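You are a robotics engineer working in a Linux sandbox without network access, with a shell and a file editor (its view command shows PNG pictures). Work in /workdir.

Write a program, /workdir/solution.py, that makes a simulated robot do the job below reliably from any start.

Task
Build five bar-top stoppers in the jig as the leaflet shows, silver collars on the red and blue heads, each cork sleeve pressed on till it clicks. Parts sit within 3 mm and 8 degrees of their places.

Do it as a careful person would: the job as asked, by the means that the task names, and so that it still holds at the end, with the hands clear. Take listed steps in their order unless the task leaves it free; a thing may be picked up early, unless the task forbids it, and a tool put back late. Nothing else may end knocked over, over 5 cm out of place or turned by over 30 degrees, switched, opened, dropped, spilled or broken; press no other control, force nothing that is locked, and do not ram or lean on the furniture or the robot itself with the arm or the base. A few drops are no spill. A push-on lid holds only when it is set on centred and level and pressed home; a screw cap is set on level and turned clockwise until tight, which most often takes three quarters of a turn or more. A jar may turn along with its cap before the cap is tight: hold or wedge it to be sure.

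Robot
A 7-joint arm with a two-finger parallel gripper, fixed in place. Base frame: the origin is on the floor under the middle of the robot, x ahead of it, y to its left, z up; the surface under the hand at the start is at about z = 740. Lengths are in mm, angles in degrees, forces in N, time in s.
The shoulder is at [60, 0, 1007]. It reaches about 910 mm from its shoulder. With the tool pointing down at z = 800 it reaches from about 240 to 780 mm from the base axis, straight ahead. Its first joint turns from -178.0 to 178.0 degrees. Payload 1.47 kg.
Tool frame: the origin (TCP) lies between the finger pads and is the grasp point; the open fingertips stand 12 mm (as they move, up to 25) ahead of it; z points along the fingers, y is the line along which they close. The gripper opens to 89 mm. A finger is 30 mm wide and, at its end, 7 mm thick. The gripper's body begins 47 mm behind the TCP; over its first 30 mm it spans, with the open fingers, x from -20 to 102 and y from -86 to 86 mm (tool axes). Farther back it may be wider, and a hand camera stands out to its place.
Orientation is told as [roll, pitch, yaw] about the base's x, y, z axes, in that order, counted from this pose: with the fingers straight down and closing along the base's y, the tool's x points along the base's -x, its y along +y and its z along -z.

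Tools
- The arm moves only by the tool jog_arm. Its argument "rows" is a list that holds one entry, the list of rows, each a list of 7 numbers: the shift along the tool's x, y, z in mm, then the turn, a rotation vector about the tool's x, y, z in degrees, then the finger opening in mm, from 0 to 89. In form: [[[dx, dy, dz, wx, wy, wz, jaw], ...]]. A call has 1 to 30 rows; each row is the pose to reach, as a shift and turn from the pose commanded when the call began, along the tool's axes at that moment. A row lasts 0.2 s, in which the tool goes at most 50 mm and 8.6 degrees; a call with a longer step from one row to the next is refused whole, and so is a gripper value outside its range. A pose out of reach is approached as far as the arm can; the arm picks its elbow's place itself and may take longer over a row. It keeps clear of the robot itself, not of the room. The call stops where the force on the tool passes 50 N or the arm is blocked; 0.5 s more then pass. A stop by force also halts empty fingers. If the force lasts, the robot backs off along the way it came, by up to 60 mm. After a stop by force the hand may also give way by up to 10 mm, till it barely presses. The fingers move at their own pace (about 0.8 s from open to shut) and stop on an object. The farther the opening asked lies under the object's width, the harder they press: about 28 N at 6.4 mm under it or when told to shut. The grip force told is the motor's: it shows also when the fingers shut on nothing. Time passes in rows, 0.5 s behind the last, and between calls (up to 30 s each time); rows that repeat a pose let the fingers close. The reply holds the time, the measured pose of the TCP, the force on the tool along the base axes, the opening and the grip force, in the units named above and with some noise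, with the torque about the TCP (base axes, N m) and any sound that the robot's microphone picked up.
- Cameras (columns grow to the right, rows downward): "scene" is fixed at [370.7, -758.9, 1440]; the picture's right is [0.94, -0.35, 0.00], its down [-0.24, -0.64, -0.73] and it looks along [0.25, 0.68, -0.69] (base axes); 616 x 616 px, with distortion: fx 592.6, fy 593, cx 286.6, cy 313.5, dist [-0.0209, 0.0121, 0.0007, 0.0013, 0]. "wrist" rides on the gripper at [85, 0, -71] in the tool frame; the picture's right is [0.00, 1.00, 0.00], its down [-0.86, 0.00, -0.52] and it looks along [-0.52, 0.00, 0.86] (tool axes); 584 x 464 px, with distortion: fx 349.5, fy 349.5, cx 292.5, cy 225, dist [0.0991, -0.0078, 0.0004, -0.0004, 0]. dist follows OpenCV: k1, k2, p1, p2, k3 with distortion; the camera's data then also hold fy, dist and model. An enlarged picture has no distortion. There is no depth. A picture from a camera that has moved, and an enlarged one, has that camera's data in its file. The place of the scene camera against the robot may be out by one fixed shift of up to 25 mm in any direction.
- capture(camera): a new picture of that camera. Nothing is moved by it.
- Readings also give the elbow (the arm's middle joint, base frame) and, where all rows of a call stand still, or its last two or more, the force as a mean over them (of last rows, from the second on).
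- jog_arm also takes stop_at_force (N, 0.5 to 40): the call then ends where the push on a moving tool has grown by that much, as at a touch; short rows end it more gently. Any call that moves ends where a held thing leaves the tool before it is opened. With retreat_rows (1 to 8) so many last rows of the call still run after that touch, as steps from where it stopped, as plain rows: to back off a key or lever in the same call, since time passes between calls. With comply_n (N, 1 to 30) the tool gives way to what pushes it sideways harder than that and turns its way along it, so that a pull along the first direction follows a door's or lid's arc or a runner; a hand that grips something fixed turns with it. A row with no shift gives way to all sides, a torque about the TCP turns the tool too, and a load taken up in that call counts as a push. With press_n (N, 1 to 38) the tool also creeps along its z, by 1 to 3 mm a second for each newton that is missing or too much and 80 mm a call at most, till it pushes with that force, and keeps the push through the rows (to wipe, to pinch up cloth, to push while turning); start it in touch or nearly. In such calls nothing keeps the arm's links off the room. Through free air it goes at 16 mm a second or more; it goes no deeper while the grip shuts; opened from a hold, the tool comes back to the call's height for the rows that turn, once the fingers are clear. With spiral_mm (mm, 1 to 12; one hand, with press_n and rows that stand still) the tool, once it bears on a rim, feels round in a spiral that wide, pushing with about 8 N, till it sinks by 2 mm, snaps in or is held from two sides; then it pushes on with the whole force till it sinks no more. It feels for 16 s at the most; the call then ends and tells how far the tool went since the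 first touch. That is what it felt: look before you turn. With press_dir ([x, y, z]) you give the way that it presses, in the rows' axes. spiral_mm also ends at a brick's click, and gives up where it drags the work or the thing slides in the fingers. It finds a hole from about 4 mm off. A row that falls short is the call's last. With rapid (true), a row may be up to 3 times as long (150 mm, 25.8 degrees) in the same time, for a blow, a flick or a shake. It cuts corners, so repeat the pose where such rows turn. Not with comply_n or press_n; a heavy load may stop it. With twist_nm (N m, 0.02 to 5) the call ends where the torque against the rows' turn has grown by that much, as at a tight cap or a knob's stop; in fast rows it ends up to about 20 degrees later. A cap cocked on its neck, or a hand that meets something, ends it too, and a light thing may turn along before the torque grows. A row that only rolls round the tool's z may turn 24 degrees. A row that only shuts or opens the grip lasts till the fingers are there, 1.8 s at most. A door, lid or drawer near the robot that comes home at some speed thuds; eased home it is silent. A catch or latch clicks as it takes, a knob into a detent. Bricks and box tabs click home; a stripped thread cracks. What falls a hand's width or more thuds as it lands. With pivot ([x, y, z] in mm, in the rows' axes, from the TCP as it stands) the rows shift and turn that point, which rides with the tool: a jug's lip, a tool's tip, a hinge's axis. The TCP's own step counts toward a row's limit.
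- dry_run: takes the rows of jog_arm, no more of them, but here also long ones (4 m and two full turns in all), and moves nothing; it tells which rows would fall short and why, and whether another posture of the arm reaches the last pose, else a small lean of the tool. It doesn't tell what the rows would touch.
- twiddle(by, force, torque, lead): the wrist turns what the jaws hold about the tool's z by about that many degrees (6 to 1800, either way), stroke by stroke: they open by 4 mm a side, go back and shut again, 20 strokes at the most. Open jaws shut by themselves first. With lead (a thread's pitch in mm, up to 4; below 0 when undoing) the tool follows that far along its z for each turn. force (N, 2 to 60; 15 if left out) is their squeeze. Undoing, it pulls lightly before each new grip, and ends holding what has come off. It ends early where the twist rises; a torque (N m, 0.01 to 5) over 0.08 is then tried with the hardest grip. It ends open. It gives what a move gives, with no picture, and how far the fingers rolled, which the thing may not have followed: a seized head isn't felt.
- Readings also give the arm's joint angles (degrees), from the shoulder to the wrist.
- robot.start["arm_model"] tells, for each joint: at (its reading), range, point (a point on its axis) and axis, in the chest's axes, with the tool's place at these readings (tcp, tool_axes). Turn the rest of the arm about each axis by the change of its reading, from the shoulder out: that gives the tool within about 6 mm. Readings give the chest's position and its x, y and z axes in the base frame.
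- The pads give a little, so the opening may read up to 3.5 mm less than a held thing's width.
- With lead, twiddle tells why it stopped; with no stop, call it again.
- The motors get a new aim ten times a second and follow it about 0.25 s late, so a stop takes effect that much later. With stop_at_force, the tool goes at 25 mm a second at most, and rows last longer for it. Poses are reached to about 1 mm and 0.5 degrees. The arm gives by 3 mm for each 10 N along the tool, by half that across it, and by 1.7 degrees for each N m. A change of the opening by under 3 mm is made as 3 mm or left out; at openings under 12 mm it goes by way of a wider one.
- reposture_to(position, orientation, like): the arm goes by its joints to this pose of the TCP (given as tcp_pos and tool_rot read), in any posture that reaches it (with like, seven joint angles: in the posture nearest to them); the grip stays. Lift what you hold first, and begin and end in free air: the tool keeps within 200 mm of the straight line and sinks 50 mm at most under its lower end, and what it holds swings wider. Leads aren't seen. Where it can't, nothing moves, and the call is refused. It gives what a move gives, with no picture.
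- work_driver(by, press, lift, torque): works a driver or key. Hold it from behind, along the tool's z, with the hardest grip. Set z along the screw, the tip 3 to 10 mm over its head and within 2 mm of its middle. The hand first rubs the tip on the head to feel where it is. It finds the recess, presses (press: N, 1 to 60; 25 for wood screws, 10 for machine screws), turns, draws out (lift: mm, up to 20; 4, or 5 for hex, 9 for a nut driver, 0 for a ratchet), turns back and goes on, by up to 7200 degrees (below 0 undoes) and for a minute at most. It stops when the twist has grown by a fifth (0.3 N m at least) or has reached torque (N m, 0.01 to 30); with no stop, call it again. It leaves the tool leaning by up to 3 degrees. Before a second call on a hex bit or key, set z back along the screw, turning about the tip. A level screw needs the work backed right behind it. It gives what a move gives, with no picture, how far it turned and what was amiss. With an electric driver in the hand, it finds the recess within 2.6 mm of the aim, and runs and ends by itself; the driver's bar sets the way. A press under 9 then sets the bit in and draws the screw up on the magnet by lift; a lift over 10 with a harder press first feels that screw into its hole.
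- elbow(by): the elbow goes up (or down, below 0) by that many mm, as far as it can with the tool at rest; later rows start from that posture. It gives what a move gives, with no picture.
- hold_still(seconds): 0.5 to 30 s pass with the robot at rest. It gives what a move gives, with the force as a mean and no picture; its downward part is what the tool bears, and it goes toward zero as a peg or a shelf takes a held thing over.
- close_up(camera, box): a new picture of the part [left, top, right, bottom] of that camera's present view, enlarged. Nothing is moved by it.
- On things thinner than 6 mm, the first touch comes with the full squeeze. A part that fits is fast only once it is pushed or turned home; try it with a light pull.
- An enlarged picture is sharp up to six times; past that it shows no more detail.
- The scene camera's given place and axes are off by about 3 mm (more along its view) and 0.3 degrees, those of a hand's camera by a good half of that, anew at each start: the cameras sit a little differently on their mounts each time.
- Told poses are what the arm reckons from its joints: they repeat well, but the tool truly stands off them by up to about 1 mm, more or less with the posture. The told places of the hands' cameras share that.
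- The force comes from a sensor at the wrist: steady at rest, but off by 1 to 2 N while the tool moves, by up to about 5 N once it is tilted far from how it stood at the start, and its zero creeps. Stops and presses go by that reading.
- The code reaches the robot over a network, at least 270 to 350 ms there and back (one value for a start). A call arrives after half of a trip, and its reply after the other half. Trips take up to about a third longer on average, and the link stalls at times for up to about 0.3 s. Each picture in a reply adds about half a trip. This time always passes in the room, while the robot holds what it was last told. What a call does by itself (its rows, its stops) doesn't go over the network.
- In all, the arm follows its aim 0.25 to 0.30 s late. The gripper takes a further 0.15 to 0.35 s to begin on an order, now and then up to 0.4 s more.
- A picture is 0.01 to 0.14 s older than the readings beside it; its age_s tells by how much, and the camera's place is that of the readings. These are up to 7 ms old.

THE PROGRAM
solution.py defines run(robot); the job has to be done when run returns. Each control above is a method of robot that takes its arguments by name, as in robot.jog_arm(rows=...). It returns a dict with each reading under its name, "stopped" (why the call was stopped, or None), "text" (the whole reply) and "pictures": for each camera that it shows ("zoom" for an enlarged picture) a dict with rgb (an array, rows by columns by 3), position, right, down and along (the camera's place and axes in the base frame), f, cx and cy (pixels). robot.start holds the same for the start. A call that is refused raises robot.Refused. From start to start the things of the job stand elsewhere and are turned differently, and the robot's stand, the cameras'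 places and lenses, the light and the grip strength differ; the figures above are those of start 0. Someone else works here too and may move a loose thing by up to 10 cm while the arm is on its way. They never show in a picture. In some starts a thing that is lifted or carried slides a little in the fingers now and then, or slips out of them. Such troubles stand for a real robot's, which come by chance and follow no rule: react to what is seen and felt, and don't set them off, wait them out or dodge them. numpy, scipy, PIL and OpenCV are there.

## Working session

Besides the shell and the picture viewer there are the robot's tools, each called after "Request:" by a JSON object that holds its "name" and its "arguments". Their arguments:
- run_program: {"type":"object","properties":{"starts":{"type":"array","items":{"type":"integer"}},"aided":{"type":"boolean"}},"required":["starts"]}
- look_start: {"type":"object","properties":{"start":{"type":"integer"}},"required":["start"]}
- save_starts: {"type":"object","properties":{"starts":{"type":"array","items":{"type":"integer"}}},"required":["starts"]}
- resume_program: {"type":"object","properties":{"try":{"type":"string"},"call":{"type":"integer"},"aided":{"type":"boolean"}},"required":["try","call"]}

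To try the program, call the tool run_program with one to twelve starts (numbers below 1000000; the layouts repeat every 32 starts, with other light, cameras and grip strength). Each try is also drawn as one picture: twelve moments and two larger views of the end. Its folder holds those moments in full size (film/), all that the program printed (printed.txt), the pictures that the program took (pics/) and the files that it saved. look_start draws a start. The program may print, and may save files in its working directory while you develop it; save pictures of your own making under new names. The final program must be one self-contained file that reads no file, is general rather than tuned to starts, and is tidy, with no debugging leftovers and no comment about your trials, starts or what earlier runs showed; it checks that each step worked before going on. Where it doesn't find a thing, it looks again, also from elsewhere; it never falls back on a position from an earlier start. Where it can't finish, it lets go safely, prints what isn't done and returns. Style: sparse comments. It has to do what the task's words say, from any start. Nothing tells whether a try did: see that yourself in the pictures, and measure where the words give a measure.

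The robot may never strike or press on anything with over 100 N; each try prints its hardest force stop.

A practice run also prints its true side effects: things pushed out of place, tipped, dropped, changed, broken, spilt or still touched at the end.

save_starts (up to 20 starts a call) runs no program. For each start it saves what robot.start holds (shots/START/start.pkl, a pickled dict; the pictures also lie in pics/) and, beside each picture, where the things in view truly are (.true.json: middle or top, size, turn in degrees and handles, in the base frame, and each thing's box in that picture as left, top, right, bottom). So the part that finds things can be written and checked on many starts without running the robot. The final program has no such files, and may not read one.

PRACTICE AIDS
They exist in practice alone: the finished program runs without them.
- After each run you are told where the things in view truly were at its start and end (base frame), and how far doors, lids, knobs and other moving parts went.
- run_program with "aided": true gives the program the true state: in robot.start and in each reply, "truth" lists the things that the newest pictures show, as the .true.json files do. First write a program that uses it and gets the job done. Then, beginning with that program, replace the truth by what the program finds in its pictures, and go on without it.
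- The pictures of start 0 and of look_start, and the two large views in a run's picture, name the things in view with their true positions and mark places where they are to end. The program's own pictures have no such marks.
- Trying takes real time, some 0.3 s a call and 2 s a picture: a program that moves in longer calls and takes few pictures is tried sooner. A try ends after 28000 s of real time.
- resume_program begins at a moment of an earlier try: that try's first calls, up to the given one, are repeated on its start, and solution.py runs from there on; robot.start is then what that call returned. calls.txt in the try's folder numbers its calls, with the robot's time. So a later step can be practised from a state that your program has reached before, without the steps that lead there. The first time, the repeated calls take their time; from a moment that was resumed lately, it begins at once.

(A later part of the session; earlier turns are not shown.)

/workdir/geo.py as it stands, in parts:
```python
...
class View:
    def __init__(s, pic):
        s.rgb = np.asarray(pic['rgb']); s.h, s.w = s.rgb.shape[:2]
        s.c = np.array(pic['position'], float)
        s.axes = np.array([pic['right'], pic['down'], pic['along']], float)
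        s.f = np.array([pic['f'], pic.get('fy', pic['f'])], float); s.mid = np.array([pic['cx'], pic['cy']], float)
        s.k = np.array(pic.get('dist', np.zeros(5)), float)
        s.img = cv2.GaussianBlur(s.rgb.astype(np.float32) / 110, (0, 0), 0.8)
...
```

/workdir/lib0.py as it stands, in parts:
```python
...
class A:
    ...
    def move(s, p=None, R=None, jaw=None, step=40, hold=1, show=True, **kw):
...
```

View /workdir/tmp/a.png

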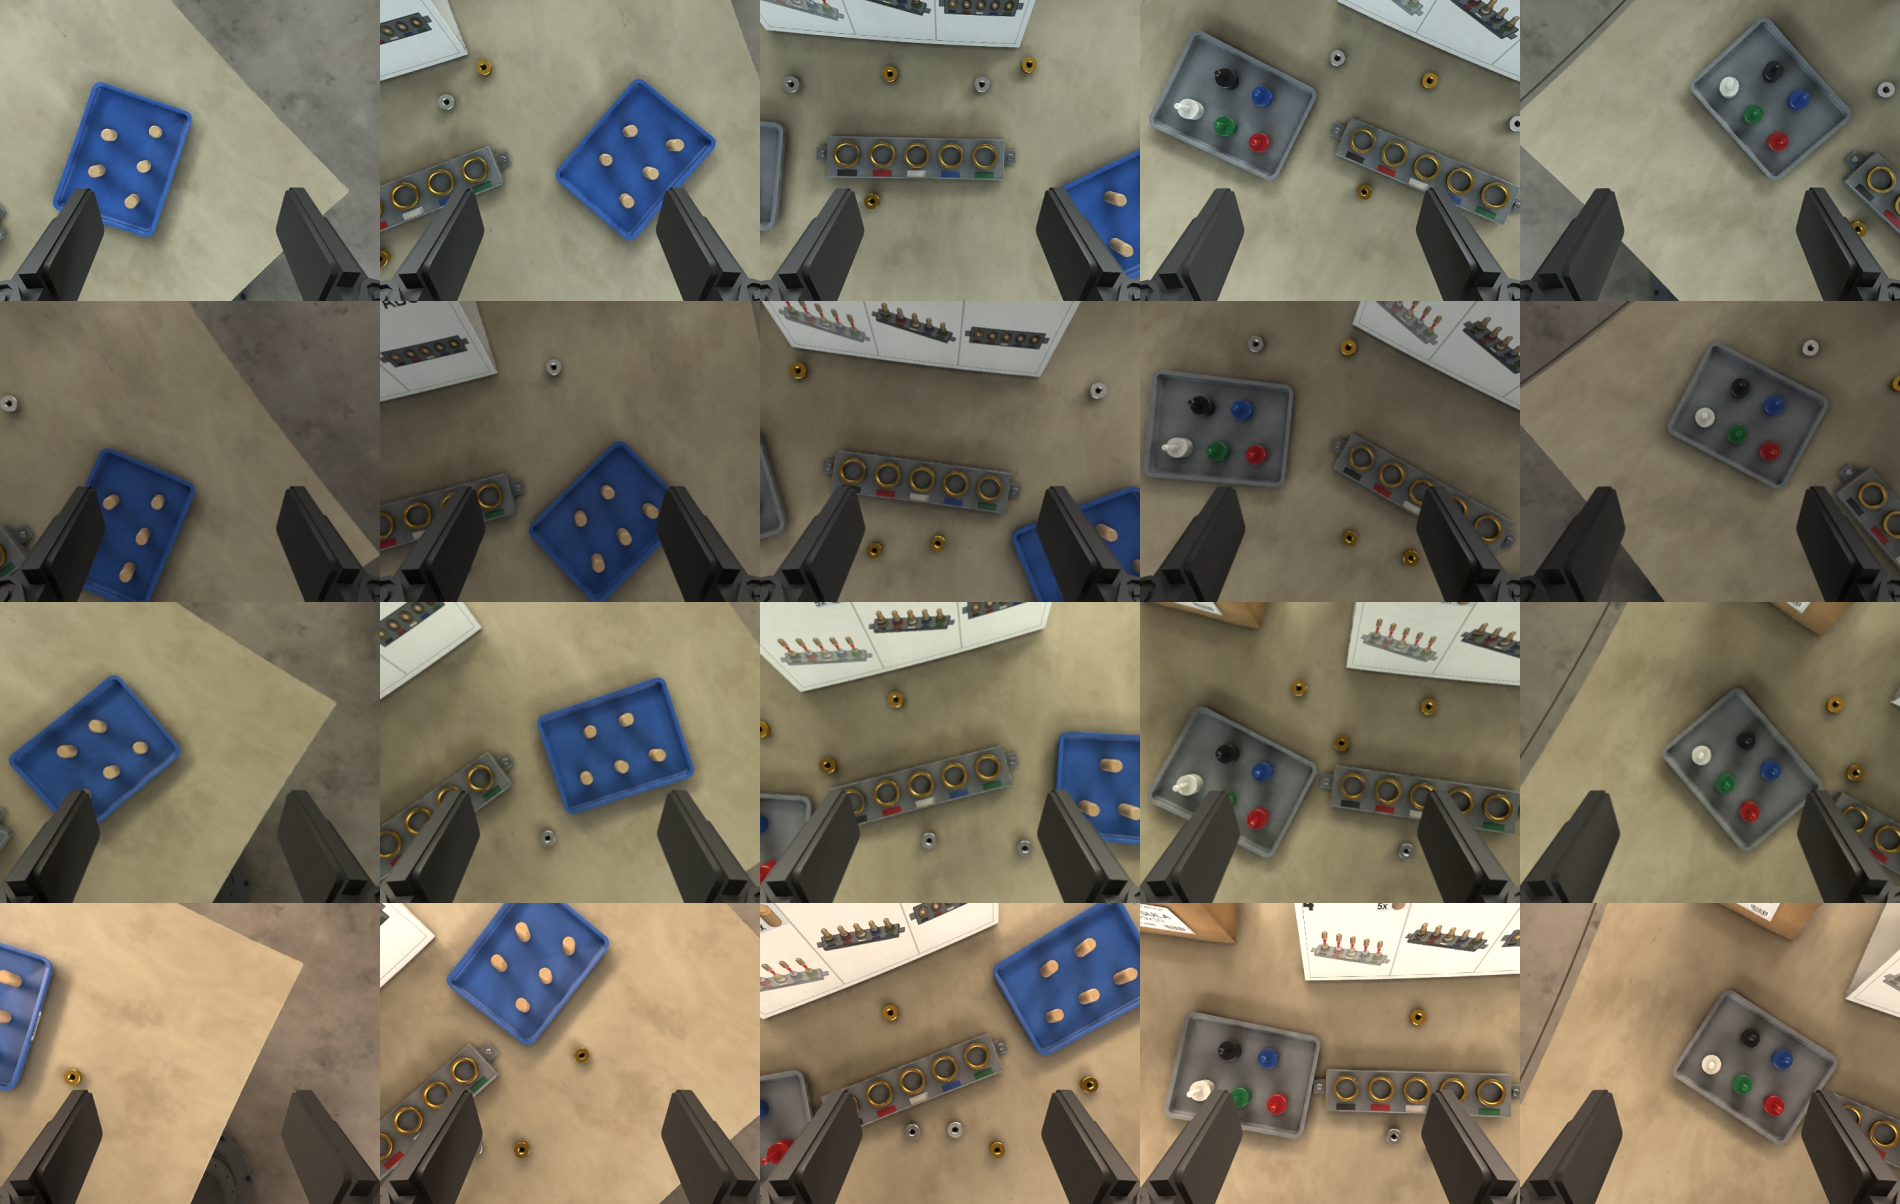

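```bash
cd /workdir; mkdir -p src; cat > src/p1_vision.py <<'EOF'
"""Builds five bar-top stoppers in the jig: heads first, then collars, then cork sleeves."""
from dataclasses import dataclass, replace
from functools import cached_property

import cv2
import numpy as np
from scipy.optimize import least_squares, linear_sum_assignment
from scipy.spatial.transform import Rotation

UP = np.array([0., 0., 1.])
SHOULDER = np.array([60., 0., 1007.])
TOOL_DOWN = np.diag([-1., 1., -1.])
BINS = 12


def unit(v):
    return v / np.maximum(np.linalg.norm(v, axis=-1, keepdims=True), 1e-9)


def turn(vector):
    return Rotation.from_rotvec(vector, degrees=True).as_matrix()


def heading(degrees):
    return np.array([np.cos(np.radians(degrees)), np.sin(np.radians(degrees)), 0.])


def bearing(v):
    return np.degrees(np.arctan2(v[1], v[0]))


def wrap(degrees):
    return (degrees + 180) % 360 - 180


def flat(v):
    return np.linalg.norm(np.asarray(v)[..., :2], axis=-1)


def angle(a, b):
    return np.degrees(np.arccos(np.clip(a @ b, -1, 1)))


class Shape:
    """A turned part, given by its closed (radius, height) profile."""

    def __init__(self, *profile):
        self.profile = np.array(profile, float)
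        self.side = np.roll(self.profile, -1, 0) - self.profile
        self.normal = unit(self.side[:, ::-1] * [1, -1])
        self.radius, self.height = self.profile.max(0)
        solid = np.zeros((600, 240), np.uint8)
        cv2.fillPoly(solid, [np.round((self.profile + [0, 1]) * 160).astype(np.int32)], 1, shift=4)
        self.solid = cv2.erode(solid, np.ones((3, 3), np.uint8)).astype(bool)

    def hides(self, points, eye):
        q = points[:, None] + unit(eye - points)[:, None] * np.arange(0.8, 50, 0.8)[:, None]
        rows = np.clip(np.round(q[..., 2] * 10 + 10), 0, 599).astype(int)
        cols = np.clip(np.round(np.hypot(q[..., 0], q[..., 1]) * 10), 0, 239).astype(int)
        return self.solid[rows, cols].any(1)

    def facing(self, i, r, z, a, eye):
        return self.normal[i, 0] * (eye[0] * np.cos(a) + eye[1] * np.sin(a) - r) + self.normal[i, 1] * (eye[2] - z) > 0

    def edges(self, eye, gap):
        """Visible edge points, their tangents, and which of them are outline rather than crease."""
        rows = []
        for i, (r, z) in enumerate(self.profile):
            if r > 0:
                a = np.linspace(0, 2 * np.pi, max(8, int(2 * np.pi * r / gap)), endpoint=False)
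                before, after = self.facing(i - 1, r, z, a, eye), self.facing(i, r, z, a, eye)
                c, s, o = np.cos(a), np.sin(a), np.zeros_like(a)
                rows.append(np.stack([r * c, r * s, o + z, -s, c, o, before ^ after], 1)[before | after])
            count = int(np.linalg.norm(self.side[i]) / gap)
            if self.normal[i, 0] > 0.1 and count:
                graze = (r - self.normal[i, 1] * (eye[2] - z) / self.normal[i, 0]) / max(flat(eye), 1e-6)
                if abs(graze) < 1:
                    rr, zz = (self.profile[i] + np.outer((np.arange(count) + 0.5) / count, self.side[i])).T
                    dr, dz = np.outer(unit(self.side[i]), np.ones(count))
                    for a in np.arctan2(eye[1], eye[0]) + np.arccos(graze) * np.array([-1, 1]):
                        c, s = np.cos(a), np.sin(a)
                        rows.append(np.stack([rr * c, rr * s, zz, dr * c, dr * s, dz, np.ones(count)], 1))
        rows = np.concatenate(rows)
        rows = rows[~self.hides(rows[:, :3], eye)]
        return rows[:, :3], rows[:, 3:6], rows[:, 6] > 0

    def skin(self, eye):
        """Points on the broad faces that are well turned to the eye."""
        a = np.linspace(0, 2 * np.pi, 24, endpoint=False)
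        rows = []
        for i in np.flatnonzero((np.linalg.norm(self.side, axis=1) > 2.5) & (self.normal[:, 0] > -0.1)):
            for t in (0.3, 0.5, 0.7):
                r, z = self.profile[i] + t * self.side[i]
                nr, nz = self.normal[i]
                points = np.stack([r * np.cos(a), r * np.sin(a), z + 0 * a], 1)
                normals = np.stack([nr * np.cos(a), nr * np.sin(a), nz + 0 * a], 1)
                rows.append(points[(normals * unit(eye - points)).sum(1) > 0.5])
        points = np.concatenate(rows)
        return points[~self.hides(points, eye)]


SHAPES = {
    'nest': Shape((16.45, 0), (21.5, 0), (21.5, 5.6), (21.1, 6), (18, 6), (16.45, 4.5)),
    'head': Shape((0, 0), (15.2, 0), (16, 0.8), (16, 17.2), (15.2, 18), (4.5, 18), (4.5, 42.5), (3, 44), (0, 44)),
    'collar': Shape((5.8, 0), (12.6, 0), (13, 0.4), (13, 7.6), (12.6, 8), (5.8, 8), (4.8, 7), (4.8, 1)),
    'sleeve': Shape((0, 0), (10, 0), (10, 22), (8.1, 25), (0, 25)),
}


@dataclass(eq=False)
class Part:
    """pos is the middle of the part's foot, axis points to its top."""
    kind: str
    pos: np.ndarray
    axis: np.ndarray = None
    colour: str = None
    support: float = 0.

    def __post_init__(self):
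        self.pos = np.array(self.pos, float)
        self.axis = UP if self.axis is None else unit(np.array(self.axis, float))

    @property
    def shape(self):
        return SHAPES[self.kind]

    @property
    def middle(self):
        return self.pos + self.axis * self.shape.height / 2

    @property
    def frame(self):
        x = unit(np.cross([0, 1, 0] if abs(self.axis[1]) < 0.9 else [1, 0, 0], self.axis))
        return np.stack([x, np.cross(self.axis, x), self.axis], 1)

    def moved(self, shift, rotation=np.eye(3)):
        """The part turned about its middle and shifted."""
        axis = rotation @ self.axis
        return replace(self, pos=self.middle + shift - axis * self.shape.height / 2, axis=axis)

    def hides(self, points, eye):
        frame = self.frame
        return self.shape.hides((points - self.pos) @ frame, (eye - self.pos) @ frame)


def tip_length(opening):
    return np.interp(opening, [0, 15, 25, 35, 45, 60, 75, 89], [24.4, 25, 24.8, 24.4, 23.4, 20.7, 17, 12.1])


def hand_boxes(opening):
    """Fingers, links and body as (low corner, high corner) in the tool frame."""
    tip, y = tip_length(opening), opening / 2
    half = [([-15.5, y, tip - 52], [15.5, y + 7.5, tip]),
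            ([-9, y, tip - 60], [9, y + 14, tip - 14]),
            ([-16, y, -47], [16, y + 24, tip - 40])]
    other = [([low[0], -high[1], low[2]], [high[0], -low[1], high[2]]) for low, high in half]
    return np.array(half + other + [([-22, -86, -80], [22, 86, -47])], float)


class View:
    """A picture with its camera. mount corrects the camera's told place: (shift, turn) in its own axes."""

    def __init__(self, picture, mount=np.zeros(6), hand=None):
        self.picture, self.mount, self.hand = picture, mount, hand
        self.rgb = np.asarray(picture['rgb'], np.float32)[..., :3]
        self.size = np.array(self.rgb.shape[1::-1])
        told = np.array([picture['right'], picture['down'], picture['along']], float)
        self.eye = np.array(picture['position'], float) + mount[:3] @ told
        self.axes = turn(mount[3:]).T @ told
        self.f = np.array([picture['f'], picture.get('fy', picture['f'])], float)
        self.centre = np.array([picture['cx'], picture['cy']], float)
        self.dist = np.array(picture.get('dist', np.zeros(5)), float)
        self.smooth = cv2.GaussianBlur(self.rgb, (0, 0), 0.8)

    def shrunk(self, k):
        if k > 0.8:
            return self
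        size = np.round(self.size * k).astype(int)
        (fx, fy), (cx, cy) = self.f * size / self.size, (self.centre + 0.5) * size / self.size - 0.5
        rgb = cv2.resize(self.rgb, tuple(size), interpolation=cv2.INTER_AREA)
        return View({**self.picture, 'rgb': rgb, 'f': fx, 'fy': fy, 'cx': cx, 'cy': cy}, self.mount, self.hand)

    def distort(self, q):
        k1, k2, p1, p2, k3 = self.dist
        x, y = q[..., 0], q[..., 1]
        r = np.minimum(x * x + y * y, 3)
        gain = 1 + r * (k1 + r * (k2 + r * k3))
        return np.stack([x * gain + 2 * p1 * x * y + p2 * (r + 2 * x * x),
                         y * gain + 2 * p2 * x * y + p1 * (r + 2 * y * y)], -1)

    def project(self, points):
        q = (points - self.eye) @ self.axes.T
        return self.distort(q[..., :2] / np.maximum(q[..., 2:], 1)) * self.f + self.centre

    def ray(self, pixel):
        seen = (np.asarray(pixel, float) - self.centre) / self.f
        q = seen
        for _ in range(8):
            q = q + seen - self.distort(q)
        return unit(np.append(q, 1) @ self.axes)

    def meet(self, pixel, point, normal=UP):
        ray = self.ray(pixel)
        return self.eye + ray * ((point - self.eye) @ normal) / (ray @ normal)

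    def scale(self, point):
        """Pixels per mm at that point."""
        return self.f[0] / max((point - self.eye) @ self.axes[2], 1)

    def sample(self, pixels):
        pixels = np.atleast_2d(pixels).astype(np.float32)
        grid = pixels if pixels.ndim == 3 else pixels[None]
        values = cv2.remap(self.smooth, grid[..., 0], grid[..., 1], cv2.INTER_LINEAR, borderMode=cv2.BORDER_REPLICATE)
        return values if pixels.ndim == 3 else values[0]

    def shows(self, points):
        """Which points lie in the picture and not behind the fingers."""
        pixels = self.project(points)
        seen = ((pixels > 2) & (pixels < self.size - 3)).all(1)
        if self.hand is not None:
            tcp, rot, opening = self.hand
            eye = (self.eye - tcp) @ rot
            way = (points - tcp) @ rot - eye
            cuts = (hand_boxes(opening)[:, :, None] - eye) / np.where(np.abs(way) < 1e-6, 1e-6, way)
            enter, leave = cuts.min(1).max(-1), cuts.max(1).min(-1)
            seen &= ~((enter < leave) & (enter > 0) & (enter < 0.98)).any(0)
        return seen

    @cached_property
    def slopes(self):
        """Relative colour gradient along each of BINS directions."""
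        level = cv2.GaussianBlur(self.rgb.mean(2), (0, 0), 2) + 20
        gx, gy = (cv2.Sobel(self.smooth, cv2.CV_32F, *order, scale=1 / 8) for order in ((1, 0), (0, 1)))
        return np.array([np.linalg.norm(gx * np.float32(np.cos(a)) + gy * np.float32(np.sin(a)), axis=2) / level
                         for a in np.arange(BINS) * np.pi / BINS])

    @cached_property
    def responses(self):
        """For each direction, how surely an edge of that normal lies at each pixel (0 to 1)."""
        steepest = self.slopes.max(0) + 1e-6
        sure = steepest ** 2 / (steepest ** 2 + 0.04 ** 2)
        ridge = np.minimum(1.15 * steepest / cv2.dilate(steepest, np.ones((3, 3), np.uint8)), 1)
        return (self.slopes / steepest) ** 6 * (sure * ridge)

    def model(self, part, others=(), masked=True):
        """The part's edge points, their pixels and normals, and the outline flags."""
        frame = part.frame
        gap = max(1.2, 2.5 / self.scale(part.middle))
        points, tangents, outline = part.shape.edges((self.eye - part.pos) @ frame, gap)
        points, tangents = points @ frame.T + part.pos, tangents @ frame.T
        keep = self.shows(points) if masked else np.ones(len(points), bool)
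        for other in others:
            keep &= ~other.hides(points, self.eye)
        points, tangents = points[keep], tangents[keep]
        pixels = self.project(points)
        normals = unit(self.project(points + 0.1 * tangents) - pixels)[:, ::-1] * [-1, 1]
        return points, pixels, normals, outline[keep]

    def shift_scores(self, part, reach, others=(), masked=True):
        """How well the part's edges match at each pixel shift up to reach."""
        _, pixels, normals, outline = self.model(part, others, masked)
        scores = np.zeros((2 * reach + 1, 2 * reach + 1), np.float32)
        weights = np.where(outline, 1, 0.25)
        bins = np.round(np.arctan2(normals[:, 1], normals[:, 0]) / np.pi * BINS).astype(int) % BINS
        width, height = self.size.tolist()
        for (u, v), k, weight in zip((np.round(pixels).astype(int) - reach).tolist(), bins, weights.tolist()):
            u0, v0, u1, v1 = max(u, 0), max(v, 0), min(u + 2 * reach + 1, width), min(v + 2 * reach + 1, height)
            if u0 < u1 and v0 < v1:
                scores[v0 - v:v1 - v, u0 - u:u1 - u] += weight * self.responses[k, v0:v1, u0:u1]
        return scores / max(weights.sum(), 1)

    def nearest_edges(self, pixels, normals, span):
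        """Offset along each normal of the likeliest edge within span pixels, and its strength (0 to 1)."""
        steps = np.arange(-int(2 * span) - 4, int(2 * span) + 5) / 2
        values = self.sample(pixels[:, None] + normals[:, None] * steps[:, None])
        slope = np.linalg.norm(values[:, 2:] - values[:, :-2], axis=2)
        left, mid, right = slope[:, :-2], slope[:, 1:-1], slope[:, 2:]
        relative = mid / (values[:, 2:-2].mean(2) + 20)
        strength = relative ** 2 / (relative ** 2 + 0.04 ** 2) * ((mid >= left) & (mid > right))
        liking = strength * relative ** 0.3 * np.exp(-(steps[2:-2] / span) ** 2)
        at = np.arange(len(pixels)), liking.argmax(1)
        finer = 0.25 * (left - right)[at] / np.minimum((left - 2 * mid + right)[at], -1e-6)
        return steps[2:-2][at[1]] + np.clip(finer, -0.5, 0.5), strength[at]

    def fit(self, part, freedom, others=(), spans=(1.5, 1.2, 0.9, 0.6, 0.45, 0.35)):
        """Pulls the part onto the picture's edges. freedom has one row (shift, turn) for each way it may move."""
        total = np.zeros(len(freedom))
        scale = self.scale(part.middle)
        for span in spans:
            points, pixels, normals, outline = self.model(part, others)
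            if len(points) < 12:
                return replace(part, support=0.)
            offsets, strength = self.nearest_edges(pixels, normals, max(span * scale, 1.5))
            moves = freedom[:, None, :3] + np.cross(np.radians(freedom[:, None, 3:]), points - part.middle)
            jacobian = ((self.project(points + 0.01 * moves) - pixels) * normals).sum(2).T * 100
            noise = max(0.25 * span * scale, 0.4)
            step = np.zeros(len(freedom))
            for _ in range(5):
                weights = strength * np.where(outline, 1, 0.5) / (noise ** 2 + (offsets - jacobian @ step) ** 2) / 4
                step = np.linalg.solve(jacobian.T * weights @ jacobian + np.eye(len(step)),
                                       jacobian.T @ (weights * offsets) - total)
            total += step
            part = part.moved(step @ freedom[:, :3], turn(step @ freedom[:, 3:]))
        return replace(part, support=self.support(part, others))

    def support(self, part, others=()):
        """The share of the part's outline that the picture bears out."""
        points, pixels, normals, outline = self.model(part, others)
        if outline.sum() < max(8, 0.55 * self.model(part, others, masked=False)[3].sum()):
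            return 0.
        leeway = max(0.45 * self.scale(part.middle), 0.9)
        offsets, strength = self.nearest_edges(pixels[outline], normals[outline], 1.5 * leeway)
        return float(np.mean(strength * np.exp(-0.5 * (offsets / leeway) ** 2)))

    def colours(self, part, others=()):
        frame = part.frame
        points = part.shape.skin((self.eye - part.pos) @ frame) @ frame.T + part.pos
        keep = self.shows(points)
        for other in others:
            keep &= ~other.hides(points, self.eye)
        return self.sample(self.project(points[keep])) if keep.any() else np.zeros((1, 3))

    def scan(self, poses, least=0.45, tile=56):
        """Finds parts all over the picture; each pose gives a kind, an axis and the height of its middle."""
        small = self.shrunk(1.1 * (self.eye[2] - poses[0].middle[2]) / self.f[0])
        found = []
        for v in range(tile // 2, small.size[1] + tile // 2, tile):
            for u in range(tile // 2, small.size[0] + tile // 2, tile):
                if small.ray((u, v))[2] > -0.45:
                    continue
                for pose in poses:
                    part = pose.moved(small.meet((u, v), pose.middle) - pose.middle)
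                    scores = small.shift_scores(part, tile // 2, masked=False)
                    peaks = (scores > least) & (scores == cv2.dilate(scores, np.ones((9, 9), np.uint8)))
                    for row, col in np.argwhere(peaks):
                        place = small.meet((u + col - tile // 2, v + row - tile // 2), pose.middle)
                        found.append(replace(pose.moved(place - pose.middle), support=scores[row, col]))
        return found


def freedom(shifts=(), turns=()):
    """Rows for View.fit: likely shifts (mm) and turns (degrees)."""
    return np.array([[*s, 0, 0, 0] for s in shifts] + [[0, 0, 0, *t] for t in turns], float)


def strongest(parts, apart):
    kept = []
    for part in sorted(parts, key=lambda p: -p.support):
        if all(flat(part.middle - other.middle) > apart for other in kept):
            kept.append(part)
    return kept
EOF
cat > tools.py <<'EOF'
import json, glob, cv2, numpy as np, re
np.set_printoptions(precision=2, suppress=True, linewidth=200)
def load(png):
    p = json.load(open(png[:-4] + '.json')); p['rgb'] = cv2.imread(png)[..., ::-1].copy(); return p
def hand_of(p, opening):
    A = np.array([p['right'], p['down'], p['along']]); C = np.array([[0, 1, 0], [-.8563, 0, -.5165], [-.5165, 0, .8563]])
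    R = A.T @ C
    return np.array(p['position']) - R @ [85, 0, -71], R, opening
def truth(s):
    T = {}
    for f in glob.glob(f'/workdir/shots/{s % 32}/pics/*.true.json'):
        for t in json.load(open(f))['things']:
            k = t['name'].split()[-1]
            if k in ('head', 'collar', 'sleeve'): T[tuple(t['centre'])] = k
    return [(k, np.array(c)) for c, k in T.items()]
def draw(v, parts, others=()):
    im = np.clip(v.rgb[..., ::-1], 0, 255).astype(np.uint8).copy()
    for p in parts:
        _, px, _, o = v.model(p, others)
        for u, oo in zip(px, o): cv2.circle(im, tuple(u.round().astype(int)), 0 if v.scale(p.middle) < 3 else 1, (0, 255, 0) if oo else (255, 255, 0), -1)
    return im
EOF
cat > t_scan.py <<'EOF'
import sys, time, pickle; sys.path.insert(0, 'src')
from p1_vision import *; from tools import *
rows = []
for d in sorted(glob.glob('runs/005_start*')):
    s = int(d.split('start')[1]); T = truth(s)
    for f in sorted(glob.glob(d + '/pics/*wrist.png'))[1:]:
        p = load(f); v = View(p, hand=hand_of(p, 89)); t = time.time()
        c = v.scan([Part('nest', [0, 0, 754]), Part('head', [0, 0, 744]), Part('collar', [0, 0, 740]), Part('sleeve', [0, 0, 744])], least=0.35)
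        t1 = time.time() - t
        for k in SHAPES:
            for q in strongest([x for x in c if x.kind == k], 8):
                r = v.fit(q, freedom(np.diag([3, 3, 2])), spans=(2, 1.2, .8))
                if r.support == 0: continue
                ok = any(kk == k and flat(cc - r.pos) < 5 for kk, cc in T)
                col = v.colours(r)
                rows.append(dict(s=s, f=f, kind=k, score=q.support, sup=r.support, ok=ok, pos=r.pos, col=np.median(col, 0), spread=np.median(np.abs(col - np.median(col, 0)), 0), table=np.median(v.rgb.reshape(-1, 3), 0)))
    print(s, round(t1, 2), round(time.time() - t, 2), len(c), end=' | ')
pickle.dump(rows, open('tmp/rows.pkl', 'wb'))
print()
for k in SHAPES:
    for ok in (True, False):
        R = [r for r in rows if r['kind'] == k and r['ok'] == ok]
        if R: print(k, ok, len(R), 'score', np.percentile([r['score'] for r in R], [0, 5, 25, 50, 75, 95, 100]), 'sup', np.percentile([r['sup'] for r in R], [0, 5, 25, 50, 75, 95, 100]))
EOF
python3 t_scan.py
```

```text
0 0.56 0.78 25 | 1 0.56 0.87 48 | 10 0.57 0.99 69 | 11 0.57 0.98 52 | 12 0.57 0.86 37 | 13 0.57 0.84 35 | 15 0.59 0.93 60 | 2 0.6 0.94 67 | 4 0.58 0.81 30 | 5 0.59 0.99 76 | 6 0.57 0.87 57 | 8 0.57 0.9 49 | 
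nest False 385 score [0.35 0.36 0.42 0.53 0.76 0.81 0.86] sup [0.26 0.31 0.42 0.52 0.75 0.83 0.9 ]
head True 131 score [0.43 0.51 0.59 0.66 0.71 0.79 0.86] sup [0.66 0.68 0.75 0.79 0.82 0.89 0.93]
head False 486 score [0.35 0.35 0.37 0.41 0.52 0.58 0.64] sup [0.27 0.32 0.4  0.49 0.56 0.64 0.71]
collar True 141 score [0.43 0.51 0.67 0.72 0.76 0.8  0.82] sup [0.6  0.64 0.74 0.81 0.84 0.87 0.93]
collar False 630 score [0.35 0.36 0.4  0.45 0.51 0.56 0.61] sup [0.28 0.37 0.43 0.47 0.52 0.59 0.71]
sleeve True 127 score [0.62 0.72 0.82 0.85 0.87 0.9  0.91] sup [0.91 0.94 0.96 0.96 0.97 0.97 0.98]
sleeve False 1512 score [0.35 0.35 0.37 0.4  0.46 0.56 0.72] sup [0.22 0.36 0.46 0.51 0.56 0.65 0.76]
```

```bash
cd /workdir; cat > t_col.py <<'EOF'
import pickle, numpy as np, cv2, sys
sys.path.insert(0,'src')
from tools import *
rows = pickle.load(open('tmp/rows.pkl', 'rb'))
from p1_vision import *
im = np.full((700, 1400, 3), 255, np.uint8)
for s in sorted(set(r['s'] for r in rows)):
    R = [r for r in rows if r['s'] == s]
    N = [r for r in R if r['kind'] == 'nest' and r['sup'] > .68]
    g = []
    for r in N:
        p = load(r['f']); v = View(p)
        pts = r['pos'] + np.array([heading(a) * 5 for a in range(0, 360, 45)])
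        g.append(np.median(v.sample(v.project(pts)), 0))
    g = np.median(g, 0); 
    print(s, len(N), 'plate', g, 'table/plate', np.median([r['table'] for r in R], 0) / g)
    for r in R:
        if r['kind'] == 'nest' and r['sup'] < .68 or r['sup'] < .62: continue
        c = np.log((r['col'] + 4) / (g + 4)); a, b, L = c[0] - c[1], c[2] - c[1], np.log((r['col'].max() + 4) / (g.mean() + 4))
        colr = {'nest': (0, 160, 160), 'head': (200, 0, 0), 'collar': (0, 0, 220), 'sleeve': (0, 160, 0)}[r['kind']]
        for P in ((250 + a * 250, 300 - b * 150), (1050 + b * 150, 350 - L * 200)):
            P = tuple(int(x) for x in P)
            if r['ok'] or r['kind'] == 'nest': cv2.circle(im, P, 2, colr, -1)
            else: cv2.drawMarker(im, P, colr, cv2.MARKER_TILTED_CROSS, 7)
for t in np.arange(-1.5, 1.6, .5):
    cv2.putText(im, str(t), (int(250 + t * 250), 690), 0, .4, 0); cv2.putText(im, str(t), (5, int(300 - t * 150)), 0, .4, 0)
    cv2.putText(im, str(t), (int(1050 + t * 150), 690), 0, .4, 0); cv2.putText(im, str(t), (740, int(350 - t * 200)), 0, .4, 0)
cv2.imwrite('tmp/a.png', im)
EOF
python3 t_col.py
```

```text
0 9 plate [52.93 49.23 44.69] table/plate [1.78 1.67 1.43]
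1 14 plate [58.73 54.85 48.99] table/plate [1.75 1.62 1.49]
2 14 plate [66.74 72.5  72.69] table/plate [1.84 1.68 1.49]
4 11 plate [78.7  80.85 79.17] table/plate [1.78 1.62 1.43]
5 9 plate [53.12 53.61 52.1 ] table/plate [1.86 1.7  1.48]
6 9 plate [57.19 57.68 51.92] table/plate [1.92 1.77 1.6 ]
8 14 plate [68.58 65.79 60.45] table/plate [1.69 1.57 1.37]
10 9 plate [64.38 65.66 59.45] table/plate [1.83 1.68 1.46]
11 9 plate [54.09 55.1  49.13] table/plate [1.85 1.72 1.67]
12 11 plate [61.92 60.96 57.85] table/plate [1.86 1.69 1.49]
13 8 plate [50.75 52.39 49.14] table/plate [1.99 1.81 1.63]
15 11 plate [85.4  78.75 71.44] table/plate [1.83 1.68 1.44]
```

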